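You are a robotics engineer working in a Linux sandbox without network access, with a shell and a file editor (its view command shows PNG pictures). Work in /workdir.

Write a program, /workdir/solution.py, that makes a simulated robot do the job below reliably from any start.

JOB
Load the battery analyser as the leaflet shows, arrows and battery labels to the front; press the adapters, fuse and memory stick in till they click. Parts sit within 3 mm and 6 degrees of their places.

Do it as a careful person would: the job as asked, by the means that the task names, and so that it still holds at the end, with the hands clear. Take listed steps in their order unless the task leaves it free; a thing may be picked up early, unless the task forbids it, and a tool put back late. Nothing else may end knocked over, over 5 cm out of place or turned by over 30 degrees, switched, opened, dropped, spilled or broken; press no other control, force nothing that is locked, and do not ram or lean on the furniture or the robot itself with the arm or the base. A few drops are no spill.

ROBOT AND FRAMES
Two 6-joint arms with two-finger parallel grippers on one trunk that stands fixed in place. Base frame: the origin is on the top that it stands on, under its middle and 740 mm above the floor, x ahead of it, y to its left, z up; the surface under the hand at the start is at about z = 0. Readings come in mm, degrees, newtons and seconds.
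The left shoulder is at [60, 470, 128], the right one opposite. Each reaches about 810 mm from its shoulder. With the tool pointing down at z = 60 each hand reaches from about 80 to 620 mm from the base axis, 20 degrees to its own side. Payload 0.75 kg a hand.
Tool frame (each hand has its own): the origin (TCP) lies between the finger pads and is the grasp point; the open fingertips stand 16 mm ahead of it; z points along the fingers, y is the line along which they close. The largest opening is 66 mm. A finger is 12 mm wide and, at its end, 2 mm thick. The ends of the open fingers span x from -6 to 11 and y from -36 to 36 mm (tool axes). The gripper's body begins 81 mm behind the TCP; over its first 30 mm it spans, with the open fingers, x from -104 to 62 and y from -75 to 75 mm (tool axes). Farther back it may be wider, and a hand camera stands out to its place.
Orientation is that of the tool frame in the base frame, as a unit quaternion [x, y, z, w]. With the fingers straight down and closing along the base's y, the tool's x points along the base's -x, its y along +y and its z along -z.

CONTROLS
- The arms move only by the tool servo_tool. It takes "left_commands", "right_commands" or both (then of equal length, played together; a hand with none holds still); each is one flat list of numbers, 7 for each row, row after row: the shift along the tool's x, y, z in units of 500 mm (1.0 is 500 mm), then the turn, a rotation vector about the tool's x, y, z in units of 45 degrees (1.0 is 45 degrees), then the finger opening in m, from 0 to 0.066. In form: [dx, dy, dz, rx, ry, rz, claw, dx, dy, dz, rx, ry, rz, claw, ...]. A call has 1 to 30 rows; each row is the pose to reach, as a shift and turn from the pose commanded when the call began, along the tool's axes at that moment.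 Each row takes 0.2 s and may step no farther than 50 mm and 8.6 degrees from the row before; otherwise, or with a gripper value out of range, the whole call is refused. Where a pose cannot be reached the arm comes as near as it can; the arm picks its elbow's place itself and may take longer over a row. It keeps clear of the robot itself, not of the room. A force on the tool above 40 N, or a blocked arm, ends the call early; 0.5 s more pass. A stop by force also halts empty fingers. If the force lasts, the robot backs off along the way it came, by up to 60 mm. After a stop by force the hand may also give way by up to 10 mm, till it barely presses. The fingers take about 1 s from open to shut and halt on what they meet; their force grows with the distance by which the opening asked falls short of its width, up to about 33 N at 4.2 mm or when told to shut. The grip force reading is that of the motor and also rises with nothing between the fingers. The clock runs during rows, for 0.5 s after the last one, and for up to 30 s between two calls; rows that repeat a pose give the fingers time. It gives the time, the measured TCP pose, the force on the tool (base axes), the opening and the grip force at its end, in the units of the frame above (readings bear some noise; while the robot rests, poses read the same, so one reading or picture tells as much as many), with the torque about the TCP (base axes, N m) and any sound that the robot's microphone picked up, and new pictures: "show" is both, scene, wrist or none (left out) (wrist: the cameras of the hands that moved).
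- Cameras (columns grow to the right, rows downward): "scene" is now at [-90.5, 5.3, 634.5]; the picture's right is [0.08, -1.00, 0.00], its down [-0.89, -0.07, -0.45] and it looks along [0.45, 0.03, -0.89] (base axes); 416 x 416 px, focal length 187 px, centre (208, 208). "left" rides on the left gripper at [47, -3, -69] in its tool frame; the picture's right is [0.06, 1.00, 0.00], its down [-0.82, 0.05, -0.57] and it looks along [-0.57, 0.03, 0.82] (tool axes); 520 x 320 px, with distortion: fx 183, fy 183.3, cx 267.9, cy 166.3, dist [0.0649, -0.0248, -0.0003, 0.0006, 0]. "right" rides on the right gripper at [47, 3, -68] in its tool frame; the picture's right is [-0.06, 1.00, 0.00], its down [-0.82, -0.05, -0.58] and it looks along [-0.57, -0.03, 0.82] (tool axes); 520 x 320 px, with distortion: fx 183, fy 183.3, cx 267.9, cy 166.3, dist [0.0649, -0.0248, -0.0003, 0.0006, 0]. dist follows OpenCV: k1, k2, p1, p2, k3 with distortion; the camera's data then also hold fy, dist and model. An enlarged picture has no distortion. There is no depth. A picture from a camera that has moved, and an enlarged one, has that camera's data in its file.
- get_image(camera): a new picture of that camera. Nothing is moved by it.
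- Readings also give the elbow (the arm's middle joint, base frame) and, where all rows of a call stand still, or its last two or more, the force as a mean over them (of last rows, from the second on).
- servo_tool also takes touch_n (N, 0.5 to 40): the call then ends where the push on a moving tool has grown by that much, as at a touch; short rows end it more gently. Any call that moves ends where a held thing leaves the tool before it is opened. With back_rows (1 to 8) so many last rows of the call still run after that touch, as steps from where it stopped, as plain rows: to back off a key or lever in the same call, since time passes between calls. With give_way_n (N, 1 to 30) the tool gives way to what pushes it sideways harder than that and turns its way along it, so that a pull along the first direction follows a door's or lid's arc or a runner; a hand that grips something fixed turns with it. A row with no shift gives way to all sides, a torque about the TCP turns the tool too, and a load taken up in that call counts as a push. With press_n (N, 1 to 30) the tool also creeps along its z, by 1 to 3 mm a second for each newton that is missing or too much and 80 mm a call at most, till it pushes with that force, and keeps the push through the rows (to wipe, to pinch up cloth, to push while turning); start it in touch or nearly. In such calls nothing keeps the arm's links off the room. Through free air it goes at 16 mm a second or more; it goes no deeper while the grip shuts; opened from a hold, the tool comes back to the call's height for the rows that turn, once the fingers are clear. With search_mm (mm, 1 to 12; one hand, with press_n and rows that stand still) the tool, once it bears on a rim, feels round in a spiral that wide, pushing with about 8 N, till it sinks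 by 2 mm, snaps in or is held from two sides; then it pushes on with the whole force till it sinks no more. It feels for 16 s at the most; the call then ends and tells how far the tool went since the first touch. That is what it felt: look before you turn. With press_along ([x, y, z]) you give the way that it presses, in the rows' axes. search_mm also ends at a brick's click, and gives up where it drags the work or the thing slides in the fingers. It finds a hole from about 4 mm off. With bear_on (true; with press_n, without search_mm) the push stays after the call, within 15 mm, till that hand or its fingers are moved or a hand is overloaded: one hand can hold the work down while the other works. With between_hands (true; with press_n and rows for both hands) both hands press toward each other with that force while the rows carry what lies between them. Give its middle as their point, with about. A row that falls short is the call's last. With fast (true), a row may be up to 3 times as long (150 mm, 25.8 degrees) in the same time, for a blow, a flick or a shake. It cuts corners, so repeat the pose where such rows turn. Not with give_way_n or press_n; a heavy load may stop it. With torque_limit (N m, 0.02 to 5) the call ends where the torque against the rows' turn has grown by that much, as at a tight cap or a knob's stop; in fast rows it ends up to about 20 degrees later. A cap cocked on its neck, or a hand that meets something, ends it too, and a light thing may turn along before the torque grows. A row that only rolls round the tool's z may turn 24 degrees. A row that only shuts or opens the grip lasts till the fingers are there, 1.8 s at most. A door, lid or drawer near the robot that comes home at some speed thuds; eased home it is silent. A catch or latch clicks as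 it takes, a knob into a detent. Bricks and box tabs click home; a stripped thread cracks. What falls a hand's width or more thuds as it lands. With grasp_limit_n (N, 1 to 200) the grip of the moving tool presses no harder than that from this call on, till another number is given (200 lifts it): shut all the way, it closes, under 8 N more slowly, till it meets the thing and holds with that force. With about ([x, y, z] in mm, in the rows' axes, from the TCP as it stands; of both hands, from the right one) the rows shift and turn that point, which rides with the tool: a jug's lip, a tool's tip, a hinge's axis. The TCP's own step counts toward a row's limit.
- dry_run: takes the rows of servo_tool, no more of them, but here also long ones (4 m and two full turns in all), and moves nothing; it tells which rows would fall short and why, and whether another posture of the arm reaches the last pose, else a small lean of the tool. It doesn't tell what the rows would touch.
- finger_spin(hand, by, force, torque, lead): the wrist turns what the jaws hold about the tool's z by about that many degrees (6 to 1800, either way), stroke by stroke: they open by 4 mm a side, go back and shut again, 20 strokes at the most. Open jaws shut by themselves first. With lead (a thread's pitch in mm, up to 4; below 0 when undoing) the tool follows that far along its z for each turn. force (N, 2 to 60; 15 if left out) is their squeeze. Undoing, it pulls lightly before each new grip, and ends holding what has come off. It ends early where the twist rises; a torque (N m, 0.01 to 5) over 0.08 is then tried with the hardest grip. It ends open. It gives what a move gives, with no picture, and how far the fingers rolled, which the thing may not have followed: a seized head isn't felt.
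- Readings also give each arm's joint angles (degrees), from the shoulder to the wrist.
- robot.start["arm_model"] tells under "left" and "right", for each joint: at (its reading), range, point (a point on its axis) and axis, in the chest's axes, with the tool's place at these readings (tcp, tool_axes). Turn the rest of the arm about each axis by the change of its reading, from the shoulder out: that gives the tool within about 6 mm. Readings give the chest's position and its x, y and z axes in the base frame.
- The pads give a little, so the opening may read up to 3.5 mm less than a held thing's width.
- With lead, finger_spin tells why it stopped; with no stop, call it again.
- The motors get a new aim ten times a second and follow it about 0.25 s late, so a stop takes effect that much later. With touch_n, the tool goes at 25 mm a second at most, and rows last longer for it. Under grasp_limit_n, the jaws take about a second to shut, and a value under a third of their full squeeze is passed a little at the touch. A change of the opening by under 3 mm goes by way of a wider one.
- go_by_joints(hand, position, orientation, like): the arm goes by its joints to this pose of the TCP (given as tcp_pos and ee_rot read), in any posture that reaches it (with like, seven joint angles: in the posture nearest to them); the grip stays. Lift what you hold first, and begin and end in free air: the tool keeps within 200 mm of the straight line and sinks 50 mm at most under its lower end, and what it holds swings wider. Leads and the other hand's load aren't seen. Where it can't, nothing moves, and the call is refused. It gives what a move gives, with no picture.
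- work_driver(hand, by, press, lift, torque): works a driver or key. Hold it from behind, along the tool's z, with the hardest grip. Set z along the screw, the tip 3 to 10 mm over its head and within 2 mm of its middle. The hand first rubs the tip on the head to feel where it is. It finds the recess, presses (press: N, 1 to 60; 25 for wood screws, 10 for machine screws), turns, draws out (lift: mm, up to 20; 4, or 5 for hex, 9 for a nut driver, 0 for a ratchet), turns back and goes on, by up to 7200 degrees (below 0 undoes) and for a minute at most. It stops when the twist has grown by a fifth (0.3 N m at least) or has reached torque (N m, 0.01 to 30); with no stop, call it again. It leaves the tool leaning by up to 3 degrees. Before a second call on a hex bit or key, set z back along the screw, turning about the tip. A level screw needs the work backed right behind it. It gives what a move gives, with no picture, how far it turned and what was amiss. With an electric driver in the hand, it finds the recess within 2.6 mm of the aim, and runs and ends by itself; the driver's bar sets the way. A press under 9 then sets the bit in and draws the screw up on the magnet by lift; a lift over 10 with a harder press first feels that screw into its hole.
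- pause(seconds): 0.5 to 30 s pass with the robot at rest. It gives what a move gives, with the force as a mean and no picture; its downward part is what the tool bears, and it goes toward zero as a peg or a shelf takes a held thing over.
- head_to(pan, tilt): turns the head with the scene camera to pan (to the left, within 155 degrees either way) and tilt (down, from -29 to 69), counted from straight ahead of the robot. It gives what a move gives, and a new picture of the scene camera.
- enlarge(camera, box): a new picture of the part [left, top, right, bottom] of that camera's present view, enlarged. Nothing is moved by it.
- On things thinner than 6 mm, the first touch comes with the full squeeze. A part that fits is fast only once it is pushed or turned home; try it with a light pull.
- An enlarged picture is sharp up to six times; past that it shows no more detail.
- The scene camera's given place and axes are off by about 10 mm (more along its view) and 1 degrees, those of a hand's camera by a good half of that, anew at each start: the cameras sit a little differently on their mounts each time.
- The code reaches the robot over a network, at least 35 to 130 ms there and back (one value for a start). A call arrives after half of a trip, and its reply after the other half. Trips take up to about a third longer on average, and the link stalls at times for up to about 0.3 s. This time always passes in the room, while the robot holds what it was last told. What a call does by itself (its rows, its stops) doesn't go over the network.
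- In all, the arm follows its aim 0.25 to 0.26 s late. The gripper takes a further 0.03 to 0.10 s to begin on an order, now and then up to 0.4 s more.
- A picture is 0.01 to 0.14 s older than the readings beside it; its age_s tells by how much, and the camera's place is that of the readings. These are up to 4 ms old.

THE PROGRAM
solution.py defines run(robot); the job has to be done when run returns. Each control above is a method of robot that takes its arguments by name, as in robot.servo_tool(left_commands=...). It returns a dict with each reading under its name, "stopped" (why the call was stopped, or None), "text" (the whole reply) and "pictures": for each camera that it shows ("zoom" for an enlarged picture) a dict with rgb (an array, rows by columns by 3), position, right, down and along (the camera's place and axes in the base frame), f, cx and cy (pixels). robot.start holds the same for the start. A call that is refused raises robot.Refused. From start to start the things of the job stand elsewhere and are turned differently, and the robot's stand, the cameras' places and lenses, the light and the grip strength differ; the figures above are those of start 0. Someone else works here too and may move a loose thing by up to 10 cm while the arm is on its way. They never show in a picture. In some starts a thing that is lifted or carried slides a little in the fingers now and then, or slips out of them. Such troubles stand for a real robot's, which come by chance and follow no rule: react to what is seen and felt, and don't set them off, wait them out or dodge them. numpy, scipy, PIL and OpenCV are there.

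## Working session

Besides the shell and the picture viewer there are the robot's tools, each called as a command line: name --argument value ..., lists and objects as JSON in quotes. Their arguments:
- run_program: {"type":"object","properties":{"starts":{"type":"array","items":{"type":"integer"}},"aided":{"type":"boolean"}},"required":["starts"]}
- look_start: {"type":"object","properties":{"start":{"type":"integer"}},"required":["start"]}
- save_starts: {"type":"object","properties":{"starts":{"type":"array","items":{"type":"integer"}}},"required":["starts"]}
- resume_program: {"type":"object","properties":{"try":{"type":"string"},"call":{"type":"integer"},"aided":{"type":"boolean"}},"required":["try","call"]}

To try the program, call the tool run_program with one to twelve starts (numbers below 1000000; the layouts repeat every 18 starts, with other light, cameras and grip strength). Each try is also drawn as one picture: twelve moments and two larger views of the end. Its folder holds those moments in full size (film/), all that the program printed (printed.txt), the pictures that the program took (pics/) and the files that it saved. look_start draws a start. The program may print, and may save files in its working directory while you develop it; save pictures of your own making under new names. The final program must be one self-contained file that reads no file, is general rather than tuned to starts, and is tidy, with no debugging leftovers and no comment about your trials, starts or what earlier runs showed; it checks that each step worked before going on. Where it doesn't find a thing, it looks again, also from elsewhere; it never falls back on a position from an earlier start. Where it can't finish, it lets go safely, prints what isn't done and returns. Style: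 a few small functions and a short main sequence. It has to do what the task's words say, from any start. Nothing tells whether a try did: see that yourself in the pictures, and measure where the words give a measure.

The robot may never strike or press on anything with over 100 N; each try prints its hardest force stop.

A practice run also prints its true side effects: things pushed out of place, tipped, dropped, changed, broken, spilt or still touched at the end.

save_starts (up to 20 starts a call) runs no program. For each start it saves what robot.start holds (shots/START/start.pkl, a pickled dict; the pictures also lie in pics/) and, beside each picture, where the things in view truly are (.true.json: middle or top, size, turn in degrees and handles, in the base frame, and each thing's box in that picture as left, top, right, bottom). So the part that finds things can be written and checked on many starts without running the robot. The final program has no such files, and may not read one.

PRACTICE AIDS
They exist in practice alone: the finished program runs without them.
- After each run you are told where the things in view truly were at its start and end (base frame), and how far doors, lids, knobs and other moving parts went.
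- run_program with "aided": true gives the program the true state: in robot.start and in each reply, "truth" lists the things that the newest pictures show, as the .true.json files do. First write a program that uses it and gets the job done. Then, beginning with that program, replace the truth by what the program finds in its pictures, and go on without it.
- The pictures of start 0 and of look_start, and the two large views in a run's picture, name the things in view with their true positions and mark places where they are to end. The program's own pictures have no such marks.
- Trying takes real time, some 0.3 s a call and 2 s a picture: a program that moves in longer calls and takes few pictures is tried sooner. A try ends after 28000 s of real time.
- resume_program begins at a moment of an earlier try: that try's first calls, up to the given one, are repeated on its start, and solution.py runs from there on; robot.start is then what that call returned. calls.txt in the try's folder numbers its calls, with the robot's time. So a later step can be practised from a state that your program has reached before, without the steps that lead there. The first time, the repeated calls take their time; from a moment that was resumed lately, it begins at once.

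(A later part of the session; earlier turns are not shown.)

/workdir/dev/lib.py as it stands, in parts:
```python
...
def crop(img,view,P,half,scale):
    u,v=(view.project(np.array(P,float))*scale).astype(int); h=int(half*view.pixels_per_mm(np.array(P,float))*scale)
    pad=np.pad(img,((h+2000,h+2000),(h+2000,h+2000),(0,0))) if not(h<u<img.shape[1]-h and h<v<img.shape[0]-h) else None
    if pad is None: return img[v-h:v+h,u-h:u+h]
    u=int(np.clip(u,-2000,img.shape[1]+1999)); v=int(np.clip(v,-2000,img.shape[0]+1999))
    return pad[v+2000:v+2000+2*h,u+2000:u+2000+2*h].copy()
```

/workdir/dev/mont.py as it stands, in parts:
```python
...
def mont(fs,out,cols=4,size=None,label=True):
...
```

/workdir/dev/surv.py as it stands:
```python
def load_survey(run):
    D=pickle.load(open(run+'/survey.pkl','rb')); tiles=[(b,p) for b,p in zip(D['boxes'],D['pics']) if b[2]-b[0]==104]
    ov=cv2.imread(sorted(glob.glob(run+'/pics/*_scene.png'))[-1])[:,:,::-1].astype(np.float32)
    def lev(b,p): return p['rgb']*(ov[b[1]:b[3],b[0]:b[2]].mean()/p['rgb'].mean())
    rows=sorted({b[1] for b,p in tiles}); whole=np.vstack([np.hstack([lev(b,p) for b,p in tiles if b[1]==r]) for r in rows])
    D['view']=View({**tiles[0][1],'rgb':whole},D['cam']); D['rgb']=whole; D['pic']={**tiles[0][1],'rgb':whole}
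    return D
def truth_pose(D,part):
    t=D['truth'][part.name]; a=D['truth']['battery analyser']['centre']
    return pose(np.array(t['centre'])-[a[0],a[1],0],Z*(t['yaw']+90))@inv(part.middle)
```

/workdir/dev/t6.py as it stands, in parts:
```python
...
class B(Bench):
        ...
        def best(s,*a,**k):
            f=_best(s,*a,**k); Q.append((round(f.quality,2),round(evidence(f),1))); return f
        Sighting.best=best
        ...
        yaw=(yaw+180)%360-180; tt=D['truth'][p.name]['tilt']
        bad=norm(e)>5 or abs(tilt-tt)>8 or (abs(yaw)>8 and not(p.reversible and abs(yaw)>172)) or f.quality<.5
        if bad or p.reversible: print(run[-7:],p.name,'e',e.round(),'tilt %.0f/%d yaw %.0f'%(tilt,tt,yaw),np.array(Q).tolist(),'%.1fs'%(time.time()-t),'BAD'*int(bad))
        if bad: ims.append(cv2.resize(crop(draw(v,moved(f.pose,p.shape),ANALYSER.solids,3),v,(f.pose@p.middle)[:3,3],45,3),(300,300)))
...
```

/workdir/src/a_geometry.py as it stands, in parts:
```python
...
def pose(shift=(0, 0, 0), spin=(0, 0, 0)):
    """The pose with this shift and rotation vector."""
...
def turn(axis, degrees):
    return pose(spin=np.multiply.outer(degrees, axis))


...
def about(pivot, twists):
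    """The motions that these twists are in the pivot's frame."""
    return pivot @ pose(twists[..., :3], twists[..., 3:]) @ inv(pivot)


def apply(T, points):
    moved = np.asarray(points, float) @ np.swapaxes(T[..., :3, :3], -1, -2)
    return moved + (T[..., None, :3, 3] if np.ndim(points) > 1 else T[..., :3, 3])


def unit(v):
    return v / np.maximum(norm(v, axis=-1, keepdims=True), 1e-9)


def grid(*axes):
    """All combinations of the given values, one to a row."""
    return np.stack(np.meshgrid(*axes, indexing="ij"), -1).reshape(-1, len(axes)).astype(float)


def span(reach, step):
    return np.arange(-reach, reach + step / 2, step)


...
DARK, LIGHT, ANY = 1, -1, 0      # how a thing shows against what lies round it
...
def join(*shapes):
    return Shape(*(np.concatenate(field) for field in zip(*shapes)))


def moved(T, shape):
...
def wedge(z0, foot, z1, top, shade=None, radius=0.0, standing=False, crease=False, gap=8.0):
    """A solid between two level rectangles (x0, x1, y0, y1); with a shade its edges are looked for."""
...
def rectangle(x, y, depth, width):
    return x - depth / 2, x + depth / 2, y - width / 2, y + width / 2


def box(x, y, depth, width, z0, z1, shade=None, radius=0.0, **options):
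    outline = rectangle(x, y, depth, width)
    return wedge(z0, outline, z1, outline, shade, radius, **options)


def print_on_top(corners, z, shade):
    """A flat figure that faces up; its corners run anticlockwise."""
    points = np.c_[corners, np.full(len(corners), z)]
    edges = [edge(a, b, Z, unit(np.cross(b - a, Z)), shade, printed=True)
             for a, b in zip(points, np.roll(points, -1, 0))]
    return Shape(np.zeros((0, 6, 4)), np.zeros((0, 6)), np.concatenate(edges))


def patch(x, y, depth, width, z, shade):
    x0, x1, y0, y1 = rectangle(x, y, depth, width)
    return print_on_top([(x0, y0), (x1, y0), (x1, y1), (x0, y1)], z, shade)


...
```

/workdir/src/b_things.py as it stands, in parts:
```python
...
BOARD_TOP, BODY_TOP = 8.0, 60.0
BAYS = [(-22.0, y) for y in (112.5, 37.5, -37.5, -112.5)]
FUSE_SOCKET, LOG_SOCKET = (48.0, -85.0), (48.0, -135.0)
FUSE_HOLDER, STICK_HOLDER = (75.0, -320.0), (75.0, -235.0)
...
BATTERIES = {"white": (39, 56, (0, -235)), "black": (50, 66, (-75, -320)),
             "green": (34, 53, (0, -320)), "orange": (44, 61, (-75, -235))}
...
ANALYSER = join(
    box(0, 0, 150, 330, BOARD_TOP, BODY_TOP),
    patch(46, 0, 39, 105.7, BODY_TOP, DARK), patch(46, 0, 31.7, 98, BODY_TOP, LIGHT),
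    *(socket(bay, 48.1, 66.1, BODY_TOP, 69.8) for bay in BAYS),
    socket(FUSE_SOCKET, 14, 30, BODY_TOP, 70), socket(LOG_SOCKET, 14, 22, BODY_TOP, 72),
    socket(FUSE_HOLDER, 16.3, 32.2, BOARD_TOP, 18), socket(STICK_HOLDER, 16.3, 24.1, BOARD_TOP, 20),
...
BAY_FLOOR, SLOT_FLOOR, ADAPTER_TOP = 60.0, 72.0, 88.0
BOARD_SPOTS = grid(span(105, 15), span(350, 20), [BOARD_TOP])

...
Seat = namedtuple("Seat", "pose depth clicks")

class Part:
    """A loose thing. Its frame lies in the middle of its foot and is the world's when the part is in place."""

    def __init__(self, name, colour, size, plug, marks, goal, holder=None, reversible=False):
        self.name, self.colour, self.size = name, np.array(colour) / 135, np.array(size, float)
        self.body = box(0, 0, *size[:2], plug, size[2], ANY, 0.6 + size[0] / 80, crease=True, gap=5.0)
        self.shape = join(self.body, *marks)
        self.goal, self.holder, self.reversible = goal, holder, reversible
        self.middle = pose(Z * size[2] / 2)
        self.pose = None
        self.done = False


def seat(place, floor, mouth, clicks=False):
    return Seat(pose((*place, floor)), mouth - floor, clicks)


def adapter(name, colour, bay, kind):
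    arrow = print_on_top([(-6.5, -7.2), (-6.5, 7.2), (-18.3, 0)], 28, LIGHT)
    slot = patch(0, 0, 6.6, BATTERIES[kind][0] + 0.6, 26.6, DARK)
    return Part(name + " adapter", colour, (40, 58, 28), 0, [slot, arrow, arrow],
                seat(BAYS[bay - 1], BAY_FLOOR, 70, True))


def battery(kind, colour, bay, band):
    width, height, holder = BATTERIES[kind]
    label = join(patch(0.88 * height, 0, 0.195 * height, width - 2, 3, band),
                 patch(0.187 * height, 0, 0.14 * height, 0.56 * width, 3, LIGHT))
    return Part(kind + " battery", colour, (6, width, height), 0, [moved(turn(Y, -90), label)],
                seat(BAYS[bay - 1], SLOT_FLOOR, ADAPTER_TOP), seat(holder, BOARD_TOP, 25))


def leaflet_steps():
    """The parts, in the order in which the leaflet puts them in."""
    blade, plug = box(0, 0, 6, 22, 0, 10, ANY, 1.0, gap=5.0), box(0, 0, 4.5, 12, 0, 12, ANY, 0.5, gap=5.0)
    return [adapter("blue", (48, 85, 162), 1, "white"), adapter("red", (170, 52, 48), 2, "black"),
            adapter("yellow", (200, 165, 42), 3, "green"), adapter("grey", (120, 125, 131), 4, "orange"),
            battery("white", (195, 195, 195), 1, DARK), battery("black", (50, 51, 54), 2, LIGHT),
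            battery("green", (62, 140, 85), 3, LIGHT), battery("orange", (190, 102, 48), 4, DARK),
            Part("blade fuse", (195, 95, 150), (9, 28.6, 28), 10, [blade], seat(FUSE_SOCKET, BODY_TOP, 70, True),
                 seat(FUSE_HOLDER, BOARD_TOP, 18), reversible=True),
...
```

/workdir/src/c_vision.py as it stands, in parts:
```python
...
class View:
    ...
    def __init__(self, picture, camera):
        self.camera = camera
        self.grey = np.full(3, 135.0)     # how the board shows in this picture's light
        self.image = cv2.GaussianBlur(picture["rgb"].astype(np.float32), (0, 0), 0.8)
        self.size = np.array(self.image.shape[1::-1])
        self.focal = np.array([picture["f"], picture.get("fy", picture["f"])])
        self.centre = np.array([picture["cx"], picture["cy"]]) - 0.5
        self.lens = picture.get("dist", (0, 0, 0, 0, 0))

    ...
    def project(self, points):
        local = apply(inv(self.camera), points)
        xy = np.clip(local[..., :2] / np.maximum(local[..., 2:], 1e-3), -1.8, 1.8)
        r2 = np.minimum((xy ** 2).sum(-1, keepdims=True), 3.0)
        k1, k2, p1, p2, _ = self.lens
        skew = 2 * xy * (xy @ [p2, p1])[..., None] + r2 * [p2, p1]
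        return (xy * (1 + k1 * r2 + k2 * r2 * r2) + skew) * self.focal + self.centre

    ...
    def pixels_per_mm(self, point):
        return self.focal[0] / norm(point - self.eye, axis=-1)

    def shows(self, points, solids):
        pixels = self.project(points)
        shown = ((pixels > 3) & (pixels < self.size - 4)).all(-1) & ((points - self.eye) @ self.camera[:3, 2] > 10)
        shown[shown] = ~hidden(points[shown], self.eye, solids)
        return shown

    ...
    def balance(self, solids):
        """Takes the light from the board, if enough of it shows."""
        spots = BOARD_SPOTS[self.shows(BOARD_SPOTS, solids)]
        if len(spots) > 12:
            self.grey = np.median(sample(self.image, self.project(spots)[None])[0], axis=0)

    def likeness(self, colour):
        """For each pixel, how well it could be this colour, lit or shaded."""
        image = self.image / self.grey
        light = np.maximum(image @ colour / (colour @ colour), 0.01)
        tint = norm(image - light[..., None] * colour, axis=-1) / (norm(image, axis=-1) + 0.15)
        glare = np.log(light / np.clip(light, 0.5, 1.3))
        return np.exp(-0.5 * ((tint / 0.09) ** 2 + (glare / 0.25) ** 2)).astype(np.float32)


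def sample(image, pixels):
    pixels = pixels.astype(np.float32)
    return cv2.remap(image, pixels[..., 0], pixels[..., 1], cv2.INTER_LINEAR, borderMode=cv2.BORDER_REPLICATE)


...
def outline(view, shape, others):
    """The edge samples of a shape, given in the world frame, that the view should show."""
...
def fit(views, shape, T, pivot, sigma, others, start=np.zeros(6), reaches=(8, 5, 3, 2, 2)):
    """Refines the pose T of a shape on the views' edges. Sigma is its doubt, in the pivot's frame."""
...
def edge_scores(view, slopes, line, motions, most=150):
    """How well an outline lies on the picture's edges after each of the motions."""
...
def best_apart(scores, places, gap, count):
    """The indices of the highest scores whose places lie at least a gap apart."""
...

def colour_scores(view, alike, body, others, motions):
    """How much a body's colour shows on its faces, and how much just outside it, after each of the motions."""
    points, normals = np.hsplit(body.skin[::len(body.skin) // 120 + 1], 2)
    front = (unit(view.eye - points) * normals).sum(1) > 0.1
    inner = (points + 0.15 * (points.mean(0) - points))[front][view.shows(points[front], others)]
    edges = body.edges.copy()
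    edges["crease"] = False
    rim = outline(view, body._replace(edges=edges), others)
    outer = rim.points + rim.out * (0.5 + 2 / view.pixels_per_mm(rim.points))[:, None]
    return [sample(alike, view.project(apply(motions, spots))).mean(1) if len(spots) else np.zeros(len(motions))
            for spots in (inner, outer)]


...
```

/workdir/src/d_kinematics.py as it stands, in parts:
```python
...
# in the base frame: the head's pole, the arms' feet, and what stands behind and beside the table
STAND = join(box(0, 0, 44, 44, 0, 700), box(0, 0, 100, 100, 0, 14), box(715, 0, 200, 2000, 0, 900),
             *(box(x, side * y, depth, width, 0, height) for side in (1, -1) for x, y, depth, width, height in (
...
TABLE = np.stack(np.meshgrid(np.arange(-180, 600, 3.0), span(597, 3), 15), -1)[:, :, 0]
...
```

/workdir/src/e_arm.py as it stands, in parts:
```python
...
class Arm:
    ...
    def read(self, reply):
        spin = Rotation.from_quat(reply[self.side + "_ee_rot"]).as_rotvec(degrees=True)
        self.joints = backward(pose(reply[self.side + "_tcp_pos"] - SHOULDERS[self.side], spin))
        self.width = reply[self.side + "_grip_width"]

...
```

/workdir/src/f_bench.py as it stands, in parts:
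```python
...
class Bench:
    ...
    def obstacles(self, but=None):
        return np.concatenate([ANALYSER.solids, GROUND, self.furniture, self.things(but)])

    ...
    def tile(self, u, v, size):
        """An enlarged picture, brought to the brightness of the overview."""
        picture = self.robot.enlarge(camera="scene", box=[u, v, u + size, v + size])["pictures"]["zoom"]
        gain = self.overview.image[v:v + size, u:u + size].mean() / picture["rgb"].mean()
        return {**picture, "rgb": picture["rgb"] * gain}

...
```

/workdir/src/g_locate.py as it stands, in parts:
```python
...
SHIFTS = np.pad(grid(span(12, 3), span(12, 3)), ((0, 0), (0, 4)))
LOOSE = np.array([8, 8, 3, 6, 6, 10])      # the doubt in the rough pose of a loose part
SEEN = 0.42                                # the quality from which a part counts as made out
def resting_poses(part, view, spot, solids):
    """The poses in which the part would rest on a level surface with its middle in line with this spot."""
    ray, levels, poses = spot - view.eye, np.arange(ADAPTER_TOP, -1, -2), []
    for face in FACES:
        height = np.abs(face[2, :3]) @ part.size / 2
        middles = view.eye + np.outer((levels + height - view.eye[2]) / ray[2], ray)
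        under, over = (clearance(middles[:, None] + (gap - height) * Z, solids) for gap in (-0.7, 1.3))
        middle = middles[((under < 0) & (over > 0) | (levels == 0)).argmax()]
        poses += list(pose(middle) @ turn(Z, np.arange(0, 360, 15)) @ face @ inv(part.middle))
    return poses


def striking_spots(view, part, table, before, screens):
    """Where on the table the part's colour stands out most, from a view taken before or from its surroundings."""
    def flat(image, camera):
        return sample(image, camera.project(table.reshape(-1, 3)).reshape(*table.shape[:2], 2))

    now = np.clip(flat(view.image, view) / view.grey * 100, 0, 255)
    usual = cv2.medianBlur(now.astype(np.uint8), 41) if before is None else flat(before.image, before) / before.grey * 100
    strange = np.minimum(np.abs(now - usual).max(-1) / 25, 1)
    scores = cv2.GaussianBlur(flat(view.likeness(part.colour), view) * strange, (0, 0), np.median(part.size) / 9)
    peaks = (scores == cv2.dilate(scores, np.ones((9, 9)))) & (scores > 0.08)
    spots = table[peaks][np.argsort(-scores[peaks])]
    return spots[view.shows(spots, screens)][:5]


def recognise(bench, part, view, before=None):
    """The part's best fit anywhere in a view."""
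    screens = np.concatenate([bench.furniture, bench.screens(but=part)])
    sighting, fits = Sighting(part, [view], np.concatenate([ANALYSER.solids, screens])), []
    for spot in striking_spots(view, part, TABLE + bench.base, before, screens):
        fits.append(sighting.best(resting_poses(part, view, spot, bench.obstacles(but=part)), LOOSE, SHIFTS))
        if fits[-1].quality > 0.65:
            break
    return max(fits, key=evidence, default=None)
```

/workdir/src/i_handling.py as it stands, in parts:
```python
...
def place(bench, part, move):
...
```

View /workdir/view/a.png

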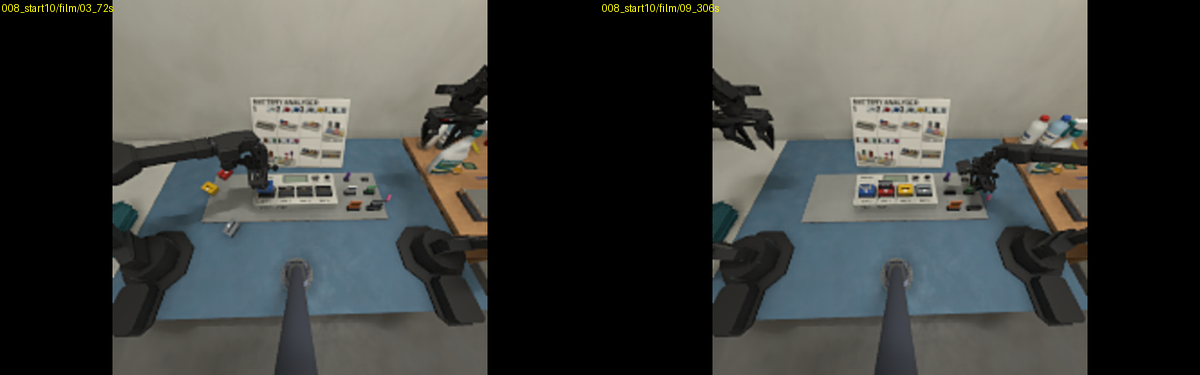

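```bash
cd /workdir && python3 - <<'EOF'
p='src/d_kinematics.py'; s=open(p).read()
s=s.replace("STAND = join(box(0, 0, 44, 44, 0, 700), box(0, 0, 100, 100, 0, 14), box(715, 0, 200, 2000, 0, 900),",
"STAND = join(wedge(0, rectangle(0, 0, 56, 50), 550, rectangle(-185, 0, 56, 50)), box(0, 0, 100, 100, 0, 14),\n             box(715, 0, 200, 2000, 0, 900),")
open(p,'w').write(s)
p='src/c_vision.py'; s=open(p).read()
a=s.index('    def likeness('); b=s.index('def sample(')
s=s[:a]+'''    def colours(self, points):
        """The colours at rows of points, as multiples of the board's."""
        return sample(self.image, self.project(points)) / self.grey


'''+s[b:]
a=s.index('def colour_scores(')
s=s[:a]+'''def likeness(colours, colour, upward=1.0, doubt=0.3):
    """How well colours could be this one, on faces that are turned up by so much."""
    light = np.maximum(colours @ colour / (colour @ colour), 0.01)
    tint = norm(colours - light[..., None] * colour, axis=-1) / (norm(colours, axis=-1) + 0.15)
    return np.exp(-0.5 * ((tint / 0.1) ** 2 + (np.log(light / (0.68 + 0.3 * upward)) / doubt) ** 2))


def colour_scores(view, part, T, others, motions):
    """How much a part's colour shows on its faces, and how much just outside it, after each of the motions."""
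    body = moved(T, part.body)
    points, normals = np.hsplit(body.skin[::len(body.skin) // 150 + 1], 2)
    facing = np.maximum((unit(view.eye - points) * normals).sum(1) - 0.05, 0)
    facing[facing > 0] *= view.shows(points[facing > 0], others)
    inner = (points + 0.15 * (points.mean(0) - points))[facing > 0]
    body.edges["crease"] = False
    rim = outline(view, body, others)
    if len(inner) < 3 or len(rim.points) < 3:
        return np.zeros((2, len(motions)))
    outer = rim.points + rim.out * (0.5 + 2 / view.pixels_per_mm(rim.points))[:, None]
    inside = likeness(view.colours(apply(motions, inner)), part.colour, normals[facing > 0, 2])
    outside = likeness(view.colours(apply(motions, outer)), part.colour, 0.5)
    return inside @ facing[facing > 0] / facing.sum(), outside.mean(1)


class Sighting:
    """Fits one part, by outline and colour, to some views."""

    def __init__(self, part, views, others):
        self.part, self.views, self.others = part, views, others
        self.slopes = [view.slopes(1.5) for view in views]

    def colours(self, T, motions):
        return np.mean([colour_scores(view, self.part, T, self.others, motions) for view in self.views], 0)

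    def rough(self, T, motions):
        shape, (inner, outer) = moved(T, self.part.shape), self.colours(T, motions)
        edges = [edge_scores(view, slopes, outline(view, shape, self.others), motions)
                 for view, slopes in zip(self.views, self.slopes)]
        return np.mean(edges, 0) + 0.5 * (inner - outer)

    def best(self, guesses, sigma, twists, pivot=None):
        """The best fit from rough poses, twisted about the pivot or their middles; its quality counts colour."""
        starts = []
        for T in guesses:
            centre = pose((T @ self.part.middle)[:3, 3]) if pivot is None else pivot
            scores = self.rough(T, about(centre, twists))
            chosen = best_apart(scores, twists / sigma, 0.8, 3 if len(guesses) < 9 else 1)
            starts += [(scores[i], T, centre, twists[i]) for i in chosen]
        starts.sort(key=lambda start: -start[0])
        fits = []
        for _, T, centre, start in starts[:12]:
            found = fit(self.views, self.part.shape, T, centre, sigma, self.others, start, (5, 4, 3, 2, 2))
            inner, outer = self.colours(found.pose, pose()[None])[:, 0]
            fits.append(found._replace(quality=found.quality * min(1, 0.2 + 1.6 * inner) * (1 - 0.2 * outer)))
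        return max(fits, key=evidence)


def evidence(found):
    return (found.quality - 0.3) * np.sqrt(found.extent)
'''
open(p,'w').write(s)
p='src/g_locate.py'; s=open(p).read()
a=s.index('def striking_spots(')
s=s[:a]+'''def striking_spots(view, part, table, before, screens):
    """Where on the table the part's colour stands out most, from a view taken before or from its surroundings."""
    now, blur = view.colours(table), np.median(part.size) / 10
    usual = before.colours(table) if before else cv2.medianBlur(np.uint8(np.minimum(now * 100, 255)), 41) / 100
    strange = np.minimum(np.abs(now - usual).max(-1) / 0.25, 1)
    scores = cv2.GaussianBlur(likeness(now, part.colour, 0.7, 0.45) * strange, (0, 0), blur)
    peaks = (scores == cv2.dilate(scores, np.ones((11, 11)))) & (scores > 0.06)
    spots = table[peaks][np.argsort(-scores[peaks])]
    return spots[view.shows(spots, screens)][:6]


def recognise(bench, part, view, before=None):
    """The part's best fit anywhere in a view."""
    screens = np.concatenate([ANALYSER.solids, bench.furniture, bench.screens(but=part)])
    sighting, best = Sighting(part, [view], screens), None
    for spot in striking_spots(view, part, TABLE + bench.base, before, screens[len(ANALYSER.solids) * bool(before):]):
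        found = sighting.best(resting_poses(part, view, spot, bench.obstacles(but=part)), LOOSE, SHIFTS)
        found = max(found, sighting.best([found.pose], LOOSE, TILTS), key=evidence)
        if found.quality > SEEN and (best is None or evidence(found) > evidence(best)):
            best = found
            if found.quality > 0.7:
                break
    return best
'''
s=s.replace("LOOSE = ","TILTS = grid(span(3, 3), span(3, 3), [0], span(12, 6), span(12, 6), [0])\nLOOSE = ")
open(p,'w').write(s)
EOF
sed -i 's/bad=norm(e)>5/bad=norm(e)>8/' dev/t6.py
python3 dev/t6.py runs/011_start{0,1,2,3,4,5,6,7,8}
```

```text
_start0 green battery e [-1.  0. -1.] tilt 0/0 yaw 0 [[0.4, 0.6]] 0.1s BAD
_start0 blue adapter e [-0.  0. -2.] tilt 180/0 yaw 0 [[0.89, 4.6], [0.89, 4.6]] 1.9s BAD
_start0 blade fuse e [ 1.  0. -1.] tilt 92/90 yaw -1 [[0.68, 1.9], [0.68, 2.0]] 2.7s 
_start1 green battery e [-0.  0. -1.] tilt 0/0 yaw 0 [[0.41, 0.7]] 0.1s BAD
_start1 grey adapter e [ 7.  6. -8.] tilt 169/13 yaw 179 [[0.3, -0.0], [0.35, 0.3], [0.48, 1.3], [0.48, 1.3], [0.12, -1.2], [0.07, -1.5], [0.44, 0.7], [0.45, 0.8], [0.25, -0.3], [0.31, 0.1], [0.71, 2.6], [0.79, 3.1]] 16.3s BAD
_start1 blade fuse e [ 0. -0. -1.] tilt 2/0 yaw 179 [[0.82, 2.6], [0.81, 2.6]] 2.0s 
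_start2 green battery e [-1.  0. -1.] tilt 1/0 yaw 0 [[0.39, 0.6]] 0.2s BAD
_start2 blade fuse e [-0. -0.  0.] tilt 2/0 yaw 1 [[0.73, 2.4], [0.73, 2.5]] 2.4s 
_start3 green battery e [-0.  0. -1.] tilt 1/0 yaw 1 [[0.37, 0.4]] 0.1s BAD
_start3 blade fuse e [-0.  0. -0.] tilt 1/0 yaw 1 [[0.84, 2.8], [0.84, 2.8]] 2.2s 
_start4 green battery e [-0.  0. -1.] tilt 1/0 yaw 0 [[0.38, 0.5]] 0.1s BAD
_start4 blade fuse e [-0.  1. -0.] tilt 88/90 yaw 180 [[0.78, 2.6], [0.78, 2.6]] 2.1s 
_start5 green battery e [-0.  0. -1.] tilt 1/0 yaw 0 [[0.45, 1.0]] 0.1s BAD
_start5 grey adapter e [ -76. -734.    9.] tilt 178/0 yaw 45 [[0.27, -0.2], [0.27, -0.2], [0.48, 1.4], [0.49, 1.6], [0.19, -0.8], [0.2, -0.7], [0.46, 1.1], [0.43, 1.0], [0.29, -0.1], [0.29, -0.0], [0.45, 0.8], [0.44, 0.8]] 12.7s BAD
_start5 blade fuse e [ 1. -0. -1.] tilt 2/0 yaw -179 [[0.83, 2.4], [0.84, 2.5]] 1.8s 
_start6 green battery e [-0.  0. -1.] tilt 1/0 yaw 0 [[0.36, 0.4]] 0.1s BAD
_start6 blade fuse e [ 5. -5. -0.] tilt 180/0 yaw -180 [[0.63, 1.7], [0.62, 1.6]] 2.0s BAD
_start7 green battery e [-0.  0. -1.] tilt 1/0 yaw 1 [[0.37, 0.4]] 0.1s BAD
_start7 grey adapter e [ -87. -345.    6.] tilt 86/0 yaw -166 [[0.45, 1.1], [0.45, 1.1], [0.47, 1.4], [0.47, 1.4], [0.48, 1.4], [0.48, 1.4], [0.48, 1.4], [0.48, 1.4], [0.44, 1.1], [0.44, 1.1], [0.46, 0.9], [0.47, 1.0]] 11.8s BAD
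_start7 blade fuse e [ 1.  0. -1.] tilt 1/0 yaw 178 [[0.83, 2.9], [0.83, 2.9]] 1.5s 
_start8 green battery e [-0.  0. -1.] tilt 0/0 yaw 0 [[0.41, 0.8]] 0.1s BAD
_start8 blade fuse e [-34.  15.  52.] tilt 178/0 yaw 180 [[0.45, 0.9], [0.45, 0.9]] 1.5s BAD
```

```bash
cd /workdir && python3 - <<'EOF'
p='src/b_things.py'; s=open(p).read()
a=s.index('class Part:'); 
s=s[:a]+'''class Part:
    """A loose thing. Its frame lies in the middle of its foot and is the world's when the part is in place."""

    def __init__(self, name, colour, size, goal, holder=None, plug=None, marks=(), reversible=False):
        self.name, self.colour, self.size = name, np.array(colour) / GREY, np.array(size, float)
        self.goal, self.holder, self.reversible = goal, holder, reversible
        self.middle = pose(Z * size[2] / 2)
        self.body = box(0, 0, *size[:2], plug[2] if plug else 0, size[2], ANY, 0.6 + size[0] / 80, crease=True, gap=3.5)
        metal = [box(0, 0, *plug[:2], 0, plug[2], ANY, 0.7, gap=5.0)] if plug else []
        self.shape = join(self.body, *metal, *(mark for mark, _ in marks))
        self.paint = paint(self.body.skin, self.colour, marks)
        self.pose = None
        self.done = False


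def paint(skin, colour, marks):
    """Rows of point, normal and colour on a body's faces, clear of their borders."""
    inward = np.clip(skin[:, :3].mean(0) - skin[:, :3], -1.5, 1.5) * (np.abs(skin[:, 3:]) < 0.5)
    rows = np.c_[skin[:, :3] + inward, skin[:, 3:], np.tile(colour, (len(skin), 1))]
    for mark, ink in marks:
        e = mark.edges
        inside = (((rows[:, None, :3] - e["point"]) * e["other"]).sum(-1) < 0).all(1)
        rows[inside & (skin[:, 3:] @ e["face"][0] > 0.5), 6:] = np.array(ink) / GREY
    return rows


def seat(place, floor, mouth, clicks=False):
    return Seat(pose((*place, floor)), mouth - floor, clicks)


def adapter(name, colour, bay, kind):
    arrow = print_on_top([(-6.5, -7.2), (-6.5, 7.2), (-18.3, 0)], 28, LIGHT)
    slot = patch(0, 0, 6.6, BATTERIES[kind][0] + 0.6, 26.6, DARK)
    return Part(name + " adapter", colour, (40, 58, 28), seat(BAYS[bay - 1], BAY_FLOOR, 70, True),
                marks=[(slot, np.multiply(colour, 0.35)), (arrow, WHITE), (arrow, WHITE)])


def battery(kind, colour, bay, ink):
    width, height, holder = BATTERIES[kind]
    band = patch(0.88 * height, 0, 0.195 * height, width - 2, 3, LIGHT if ink is WHITE else DARK)
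    barcode = patch(0.187 * height, 0, 0.14 * height, 0.56 * width, 3, LIGHT)
    return Part(kind + " battery", colour, (6, width, height), seat(BAYS[bay - 1], SLOT_FLOOR, ADAPTER_TOP),
                seat(holder, BOARD_TOP, 25),
                marks=[(moved(turn(Y, -90), band), ink), (moved(turn(Y, -90), barcode), (150, 150, 150))])


def leaflet_steps():
    """The parts, in the order in which the leaflet puts them in."""
    return [adapter("blue", (48, 85, 162), 1, "white"), adapter("red", (170, 52, 48), 2, "black"),
            adapter("yellow", (200, 165, 42), 3, "green"), adapter("grey", (120, 125, 131), 4, "orange"),
            battery("white", WHITE, 1, (70, 85, 130)), battery("black", (52, 53, 56), 2, WHITE),
            battery("green", (72, 145, 92), 3, WHITE), battery("orange", (190, 102, 48), 4, (75, 55, 45)),
            Part("blade fuse", (195, 95, 150), (9, 28.6, 28), seat(FUSE_SOCKET, BODY_TOP, 70, True),
                 seat(FUSE_HOLDER, BOARD_TOP, 18), plug=(6, 22, 10), reversible=True),
            Part("memory stick", (108, 70, 160), (9, 18, 52), seat(LOG_SOCKET, BODY_TOP, 72, True),
                 seat(STICK_HOLDER, BOARD_TOP, 20), plug=(4.5, 12, 12))]
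'''
s=s.replace("BOARD_SPOTS =","GREY, WHITE = 135.0, (205, 205, 205)      # colours are given in a light where the board shows this grey\nBOARD_SPOTS =")
open(p,'w').write(s)
p='src/c_vision.py'; s=open(p).read()
s=s.replace("np.full(3, 135.0)","np.full(3, GREY)")
s=s.replace("light = np.maximum(colours @ colour / (colour @ colour), 0.01)","light = np.maximum((colours * colour).sum(-1) / (colour * colour).sum(-1), 0.01)")
a=s.index('    body = moved(T, part.body)'); b=s.index('class Sighting')
s=s[:a]+'''    points, normals, colours = np.hsplit(part.paint, 3)
    points, normals = apply(T, points), normals @ T[:3, :3].T
    facing = (unit(view.eye - points) * normals).sum(1)
    shown = np.flatnonzero(facing > 0.1)
    shown = shown[::len(shown) // (400 if len(motions) == 1 else 70) + 1]
    shown = shown[view.shows(points[shown], others)]
    body = moved(T, part.body)
    body.edges["crease"] = False
    rim = outline(view, body, others)
    if len(shown) < 3 or len(rim.points) < 3:
        return np.zeros((2, len(motions)))
    outer = rim.points + rim.out * (0.5 + 2 / view.pixels_per_mm(rim.points))[:, None]
    inside = likeness(view.colours(apply(motions, points[shown])), colours[shown], normals[shown, 2])
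    outside = likeness(view.colours(apply(motions, outer)), part.colour, 0.5)
    return inside @ facing[shown] / facing[shown].sum(), outside.mean(1)


'''+s[b:]
s=s.replace("found.quality * min(1, 0.2 + 1.6 * inner) * (1 - 0.2 * outer)","found.quality * (0.45 + 0.7 * inner) * (1 - 0.15 * outer)")
s=s.replace("(found.quality - 0.3) * np.sqrt(found.extent)","(found.quality - 0.3) * found.extent")
open(p,'w').write(s)
p='src/g_locate.py'; s=open(p).read()
s=s.replace('''        middle = middles[((under < 0) & (over > 0) | (levels == 0)).argmax()]
        poses += list(pose(middle) @ turn(Z, np.arange(0, 360, 15)) @ face @ inv(part.middle))
''','''        for middle in middles[(under < 0) & (over > 0)]:
            poses += list(pose(middle) @ turn(Z, np.arange(0, 360, 15)) @ face @ inv(part.middle))
''')
a=s.index('    scores = cv2.GaussianBlur(likeness'); b=s.index('def recognise')
s=s[:a]+'''    shown = view.shows(table[1::3, 1::3].reshape(-1, 3), screens).reshape(table[1::3, 1::3].shape[:2])
    shown = cv2.resize(cv2.blur(np.float32(shown), (2, 2)), now.shape[1::-1]) ** 2
    scores = cv2.GaussianBlur(likeness(now, part.colour, 0.7, 0.45) * strange * shown, (0, 0), blur)
    peaks = (scores == cv2.dilate(scores, np.ones((11, 11)))) & (scores > 0.04)
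    return table[peaks][np.argsort(-scores[peaks])][:6]


'''+s[b:]
open(p,'w').write(s)
EOF
python3 - <<'EOF'
p='/workdir/dev/t6.py'; s=open(p).read()
s=s.replace("Q.append((round(f.quality,2),round(evidence(f),1)))","Q.append((round(f.quality,2),round(evidence(f)),*s.colours(f.pose,pose()[None])[:,0].round(2)))").replace("np.array(Q).tolist()","np.array(Q[::-2][::-1]).tolist()").replace("f.quality<.5","f.quality<.55").replace("if bad or p.reversible:","if bad or p.reversible or 'grey' in p.name:")
open(p,'w').write(s)
EOF
python3 dev/t6.py runs/011_start{0,1,2,3,4,5,6,7,8}
```

```text
_start0 memory stick e [-1.  0. -0.] tilt 0/0 yaw 0 [[0.5, 5.0, 0.66, 0.02]] 0.1s BAD
_start0 grey adapter e [-2. -2.  3.] tilt 1/0 yaw -1 [[0.35, 5.0, 0.62, 0.44], [0.22, -4.0, 0.56, 0.51], [0.82, 45.0, 0.76, 0.27]] 7.1s 
_start0 blade fuse e [ 1.  1. -1.] tilt 92/90 yaw 179 [[0.62, 9.0, 0.67, 0.01], [0.08, -5.0, 0.04, 0.04], [0.17, -4.0, 0.04, 0.04], [0.17, -4.0, 0.04, 0.03], [0.18, -4.0, 0.04, 0.02], [0.09, -4.0, 0.04, 0.03]] 9.0s 
_start1 memory stick e [-1. -1. -0.] tilt 0/0 yaw -0 [[0.5, 5.0, 0.66, 0.01]] 0.1s BAD
_start1 grey adapter e [ 8.  7. -8.] tilt 8/13 yaw -2 [[0.41, 6.0, 0.55, 0.42], [0.07, -9.0, 0.66, 0.56], [0.3, 0.0, 0.69, 0.63], [0.69, 27.0, 0.87, 0.42], [0.25, -3.0, 0.66, 0.43], [0.31, 1.0, 0.53, 0.54]] 14.3s BAD
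_start1 blade fuse e [ 0. -0. -1.] tilt 1/0 yaw -1 [[0.76, 12.0, 0.69, 0.0]] 1.7s 
_start2 memory stick e [-0. -1. -0.] tilt 0/0 yaw 0 [[0.53, 6.0, 0.71, 0.02]] 0.1s BAD
_start2 grey adapter e [ 1.  2. -4.] tilt 6/8 yaw 0 [[0.39, 9.0, 0.59, 0.41], [0.11, -10.0, 0.53, 0.53], [0.3, 0.0, 0.65, 0.51], [0.76, 48.0, 0.8, 0.44]] 8.2s 
_start2 blade fuse e [-0. -0. -0.] tilt 2/0 yaw 1 [[0.69, 13.0, 0.71, 0.0], [0.13, -4.0, 0.04, 0.03], [0.15, -4.0, 0.05, 0.04], [0.16, -4.0, 0.05, 0.04], [0.12, -5.0, 0.04, 0.03], [0.19, -3.0, 0.04, 0.03]] 8.9s 
_start3 memory stick e [-1. -0. -0.] tilt 0/0 yaw 0 [[0.5, 5.0, 0.65, 0.02]] 0.1s BAD
_start3 grey adapter e [-1. -1.  1.] tilt 1/0 yaw -0 [[0.85, 42.0, 0.8, 0.57]] 2.8s 
_start3 blade fuse e [-0.  0. -0.] tilt 1/0 yaw 1 [[0.74, 12.0, 0.61, 0.0]] 1.7s 
_start4 memory stick e [-1. -0. -0.] tilt 0/0 yaw 0 [[0.49, 4.0, 0.62, 0.01]] 0.1s BAD
_start4 grey adapter e [-1.  2. -5.] tilt 7/13 yaw -0 [[0.42, 6.0, 0.58, 0.4], [0.33, 2.0, 0.7, 0.48], [0.17, -6.0, 0.54, 0.46], [0.74, 39.0, 0.84, 0.5]] 8.1s 
_start4 blade fuse e [-0.  1. -0.] tilt 90/90 yaw -178 [[0.71, 12.0, 0.8, 0.01]] 1.7s 
_start5 memory stick e [-0.  1. -0.] tilt 1/0 yaw 0 [[0.55, 7.0, 0.7, 0.02]] 0.1s BAD
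_start5 grey adapter e [-2. -3.  2.] tilt 1/0 yaw 0 [[0.39, 9.0, 0.63, 0.44], [0.24, -3.0, 0.54, 0.54], [0.16, -7.0, 0.5, 0.48], [0.4, 6.0, 0.55, 0.4], [0.94, 57.0, 0.83, 0.2]] 10.3s 
_start5 blade fuse e [ 1. -0. -1.] tilt 2/0 yaw 1 [[0.84, 12.0, 0.77, 0.0]] 1.7s 
_start6 memory stick e [-0. -0. -0.] tilt 0/0 yaw 0 [[0.5, 5.0, 0.63, 0.02]] 0.1s BAD
_start6 grey adapter e [-2. -1.  1.] tilt 3/0 yaw 2 [[0.38, 7.0, 0.63, 0.45], [0.79, 34.0, 0.74, 0.28]] 4.1s 
_start6 blade fuse e [ 5. -5. -0.] tilt 180/0 yaw -0 [[0.62, 8.0, 0.82, 0.0], [0.1, -4.0, 0.05, 0.04], [0.14, -3.0, 0.03, 0.03], [0.15, -3.0, 0.01, 0.02], [0.1, -6.0, 0.04, 0.03], [0.1, -6.0, 0.04, 0.03]] 8.8s BAD
_start7 memory stick e [-1. -1. -0.] tilt 0/0 yaw 0 [[0.55, 7.0, 0.64, 0.02]] 0.1s BAD
_start7 grey adapter e [ -85. -191.   -0.] tilt 163/0 yaw -166 [[0.37, 7.0, 0.61, 0.45], [0.4, 5.0, 0.59, 0.46], [0.45, 10.0, 0.69, 0.38], [0.46, 10.0, 0.68, 0.41], [0.53, 16.0, 0.85, 0.48], [0.3, 0.0, 0.6, 0.49]] 9.9s BAD
_start7 blade fuse e [ 1.  0. -1.] tilt 1/0 yaw 178 [[0.82, 15.0, 0.76, 0.0]] 1.8s 
_start8 memory stick e [-1. -1. -0.] tilt 0/0 yaw -0 [[0.51, 6.0, 0.73, 0.02]] 0.1s BAD
_start8 grey adapter e [-0. -0.  0.] tilt 1/0 yaw 0 [[0.92, 52.0, 0.94, 0.56]] 2.3s 
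_start8 blade fuse e [ 9. -3. -0.] tilt 180/0 yaw 179 [[0.58, 7.0, 0.83, 0.02], [0.2, -2.0, 0.06, 0.05], [0.14, -5.0, 0.03, 0.03], [0.17, -4.0, 0.04, 0.03], [0.17, -4.0, 0.04, 0.04], [0.18, -4.0, 0.03, 0.02]] 10.8s BAD
```

```bash
cd /workdir && python3 - <<'EOF'
p='src/b_things.py'; s=open(p).read()
s=s.replace("def __init__(self, name, colour, size, goal,","def __init__(self, name, colour, size, radius, goal,")
s=s.replace("ANY, 0.6 + size[0] / 80, crease=True, gap=3.5)","ANY, radius, crease=radius < 2, gap=3.5)")
s=s.replace("(40, 58, 28), seat","(40, 58, 28), 1.1, seat").replace("(6, width, height), seat","(6, width, height), 0.7, seat").replace("(9, 28.6, 28), seat","(9, 28.6, 28), 1.0, seat").replace("(9, 18, 52), seat","(9, 18, 52), 2.3, seat")
s=s.replace("self.paint = paint(self.body.skin, self.colour, marks)","self.paint = np.vstack([paint(self.body.skin, self.colour, marks), *(paint(m.skin, STEEL, ()) for m in metal)])")
s=s.replace("BOARD_SPOTS =","STEEL = np.array([0.95, 1.0, 1.05])\nBOARD_SPOTS =").replace("ANY, 0.7, gap=5.0)] if plug","ANY, 0.7, gap=3.5)] if plug")
open(p,'w').write(s)
p='src/c_vision.py'; s=open(p).read()
s=s.replace("    shown = shown[view.shows(points[shown], others)]\n","    shown = shown[view.shows(points[shown], np.concatenate([others, part.shape.solids @ inv(T)]))]\n")
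s=s.replace("    rim = outline(view, body, others)\n","    rim = outline(view, body, np.concatenate([others, part.shape.solids[1:] @ inv(T)]))\n")
open(p,'w').write(s)
p='src/g_locate.py'; s=open(p).read()
a=s.index('    now, blur ='); b=s.index('    peaks =')
s=s[:a]+'''    now = view.colours(table)
    usual = before.colours(table) if before else cv2.medianBlur(np.uint8(np.minimum(now * 100, 255)), 41) / 100
    strange = np.minimum(np.abs(now - usual).max(-1) / 0.25, 1)
    if not before:
        strange *= (np.abs(table[..., :2]) > [128, 385]).any(-1) | (np.abs(now - 1).max(-1) > 0.17)
    shown = view.shows(table[1::3, 1::3].reshape(-1, 3), screens).reshape(table[1::3, 1::3].shape[:2])
    shown = cv2.resize(cv2.blur(np.float32(shown), (2, 2)), now.shape[1::-1]) ** 2
    scores = np.prod([cv2.GaussianBlur(cue * shown, (0, 0), np.median(part.size) / 10)
                      for cue in (strange, likeness(now, part.colour, 0.7, 0.45))], 0)
'''+s[b:]
s=s.replace("scores > 0.04","scores > 0.03").replace("found.quality > 0.7","found.quality > 0.65")
open(p,'w').write(s)
EOF
python3 dev/t6.py runs/011_start{0,1,2,3,4,5,6,7,8}
```

```text
_start0 grey adapter e [-2. -2.  3.] tilt 1/0 yaw -1 [[0.83, 45.0, 0.76, 0.27]] 2.2s 
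_start0 blade fuse e [ 1.  1. -1.] tilt 91/90 yaw -1 [[0.64, 9.0, 0.72, 0.0], [0.09, -5.0, 0.23, 0.05], [0.17, -2.0, 0.23, 0.04]] 4.3s 
_start1 grey adapter e [ 6.  5. -8.] tilt 11/13 yaw -1 [[0.9, 39.0, 0.92, 0.41]] 2.7s BAD
_start1 blade fuse e [ 0. -0. -1.] tilt 2/0 yaw -1 [[0.68, 10.0, 0.57, 0.0]] 1.7s 
_start2 grey adapter e [ 1.  2. -4.] tilt 6/8 yaw 0 [[0.76, 48.0, 0.8, 0.44]] 2.4s 
_start2 blade fuse e [-0. -0.  0.] tilt 2/0 yaw -179 [[0.66, 12.0, 0.68, 0.0]] 1.7s 
runs/011_start3 grey adapter NONE
_start3 blade fuse e [-0.  0. -0.] tilt 1/0 yaw 1 [[0.69, 11.0, 0.54, 0.0]] 2.7s 
_start4 grey adapter e [-1.  2. -5.] tilt 7/13 yaw -0 [[0.74, 39.0, 0.84, 0.5]] 3.1s 
_start4 blade fuse e [-1.  1. -1.] tilt 89/90 yaw -1 [[0.69, 11.0, 0.75, 0.01]] 1.7s 
_start5 grey adapter e [-2. -3.  2.] tilt 1/0 yaw 0 [[0.94, 57.0, 0.83, 0.2]] 3.3s 
_start5 blade fuse e [ 0.  0. -1.] tilt 2/0 yaw -179 [[0.78, 10.0, 0.69, 0.0]] 2.6s 
_start6 grey adapter e [-2. -1.  1.] tilt 3/0 yaw 2 [[0.79, 34.0, 0.74, 0.28]] 2.3s 
_start6 blade fuse e [ 0.  1. -0.] tilt 1/0 yaw 1 [[0.68, 8.0, 0.74, 0.0]] 1.7s 
runs/011_start7 grey adapter NONE
_start7 blade fuse e [ 0.  0. -1.] tilt 1/0 yaw 178 [[0.74, 13.0, 0.64, 0.0]] 1.7s 
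_start8 grey adapter e [15. 14.  7.] tilt 86/0 yaw 22 [[0.31, 1.0, 0.57, 0.63], [0.36, 2.0, 0.35, 0.52], [0.45, 12.0, 0.46, 0.48], [0.27, -1.0, 0.41, 0.4], [0.28, -1.0, 0.51, 0.47], [0.28, -1.0, 0.5, 0.38]] 13.4s BAD
_start8 blade fuse e [17. -6. -8.] tilt 90/0 yaw 91 [[0.57, 5.0, 0.66, 0.02], [0.2, -2.0, 0.06, 0.06], [0.15, -4.0, 0.03, 0.05], [0.13, -4.0, 0.06, 0.03], [0.13, -5.0, 0.02, 0.02]] 9.8s BAD
```

```bash
cd /workdir && cat > /tmp/a.py <<'EOF'
exec(open('/workdir/dev/t6.py').read().split('_best=')[0])
src=open('src/g_locate.py').read().replace("    peaks =","    KEEP.append((now,strange,shown,scores))\n    peaks ="); KEEP=[]; exec(src)
ims=[]
for s,i in ((3,3),(7,3),(8,3)):
    D=load_survey(f'runs/011_start{s}'); v=D['view']; b=B(D); v.balance(ANALYSER.solids); p=b.parts[i]
    print(striking_spots(v,p,TABLE+b.base,None,np.concatenate([ANALYSER.solids,b.furniture])),truth_pose(D,p)[:3,3])
    now,st,sh,sc=KEEP[-1]; g=lambda a:np.repeat(np.clip(a,0,1)[...,None],3,-1)*255
    ims+=[np.clip(x,0,255).astype('uint8').transpose(1,0,2)[::-1,::-1].copy() for x in (now*135,g(st*sh),g(likeness(now,p.colour,.7,.45)),g(sc*3))]
ims.append(cv2.resize(crop(np.clip(v.image/v.grey*135,0,255).astype('uint8'),v,truth_pose(D,b.parts[8])[:3,3],50,1),(260,260)))
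mont(ims,'view/a.png',4)
EOF
python3 /tmp/a.py
```

```text
[[ 138.78  339.77   15.  ]
 [  69.78  339.77   15.  ]
 [ 138.78 -188.23   15.  ]
 [ 123.78  201.77   15.  ]
 [ 138.78  -74.23   15.  ]
 [ -14.22  333.77   15.  ]] [111. 335.   8.]
[[-273.51   -6.66   15.  ]
 [ -30.51  260.34   15.  ]
 [ 143.49 -177.66   15.  ]
 [ 134.49  191.34   15.  ]
 [ 143.49   44.34   15.  ]
 [ 149.49  596.34   15.  ]] [-21. 282.   8.]
[[  56.05  347.11   15.  ]
 [-276.95  -60.89   15.  ]
 [  92.05  392.11   15.  ]
 [ 131.05 -198.89   15.  ]
 [ 131.05  200.11   15.  ]
 [-408.95 -111.89   15.  ]] [ 72. 364.   8.]
```

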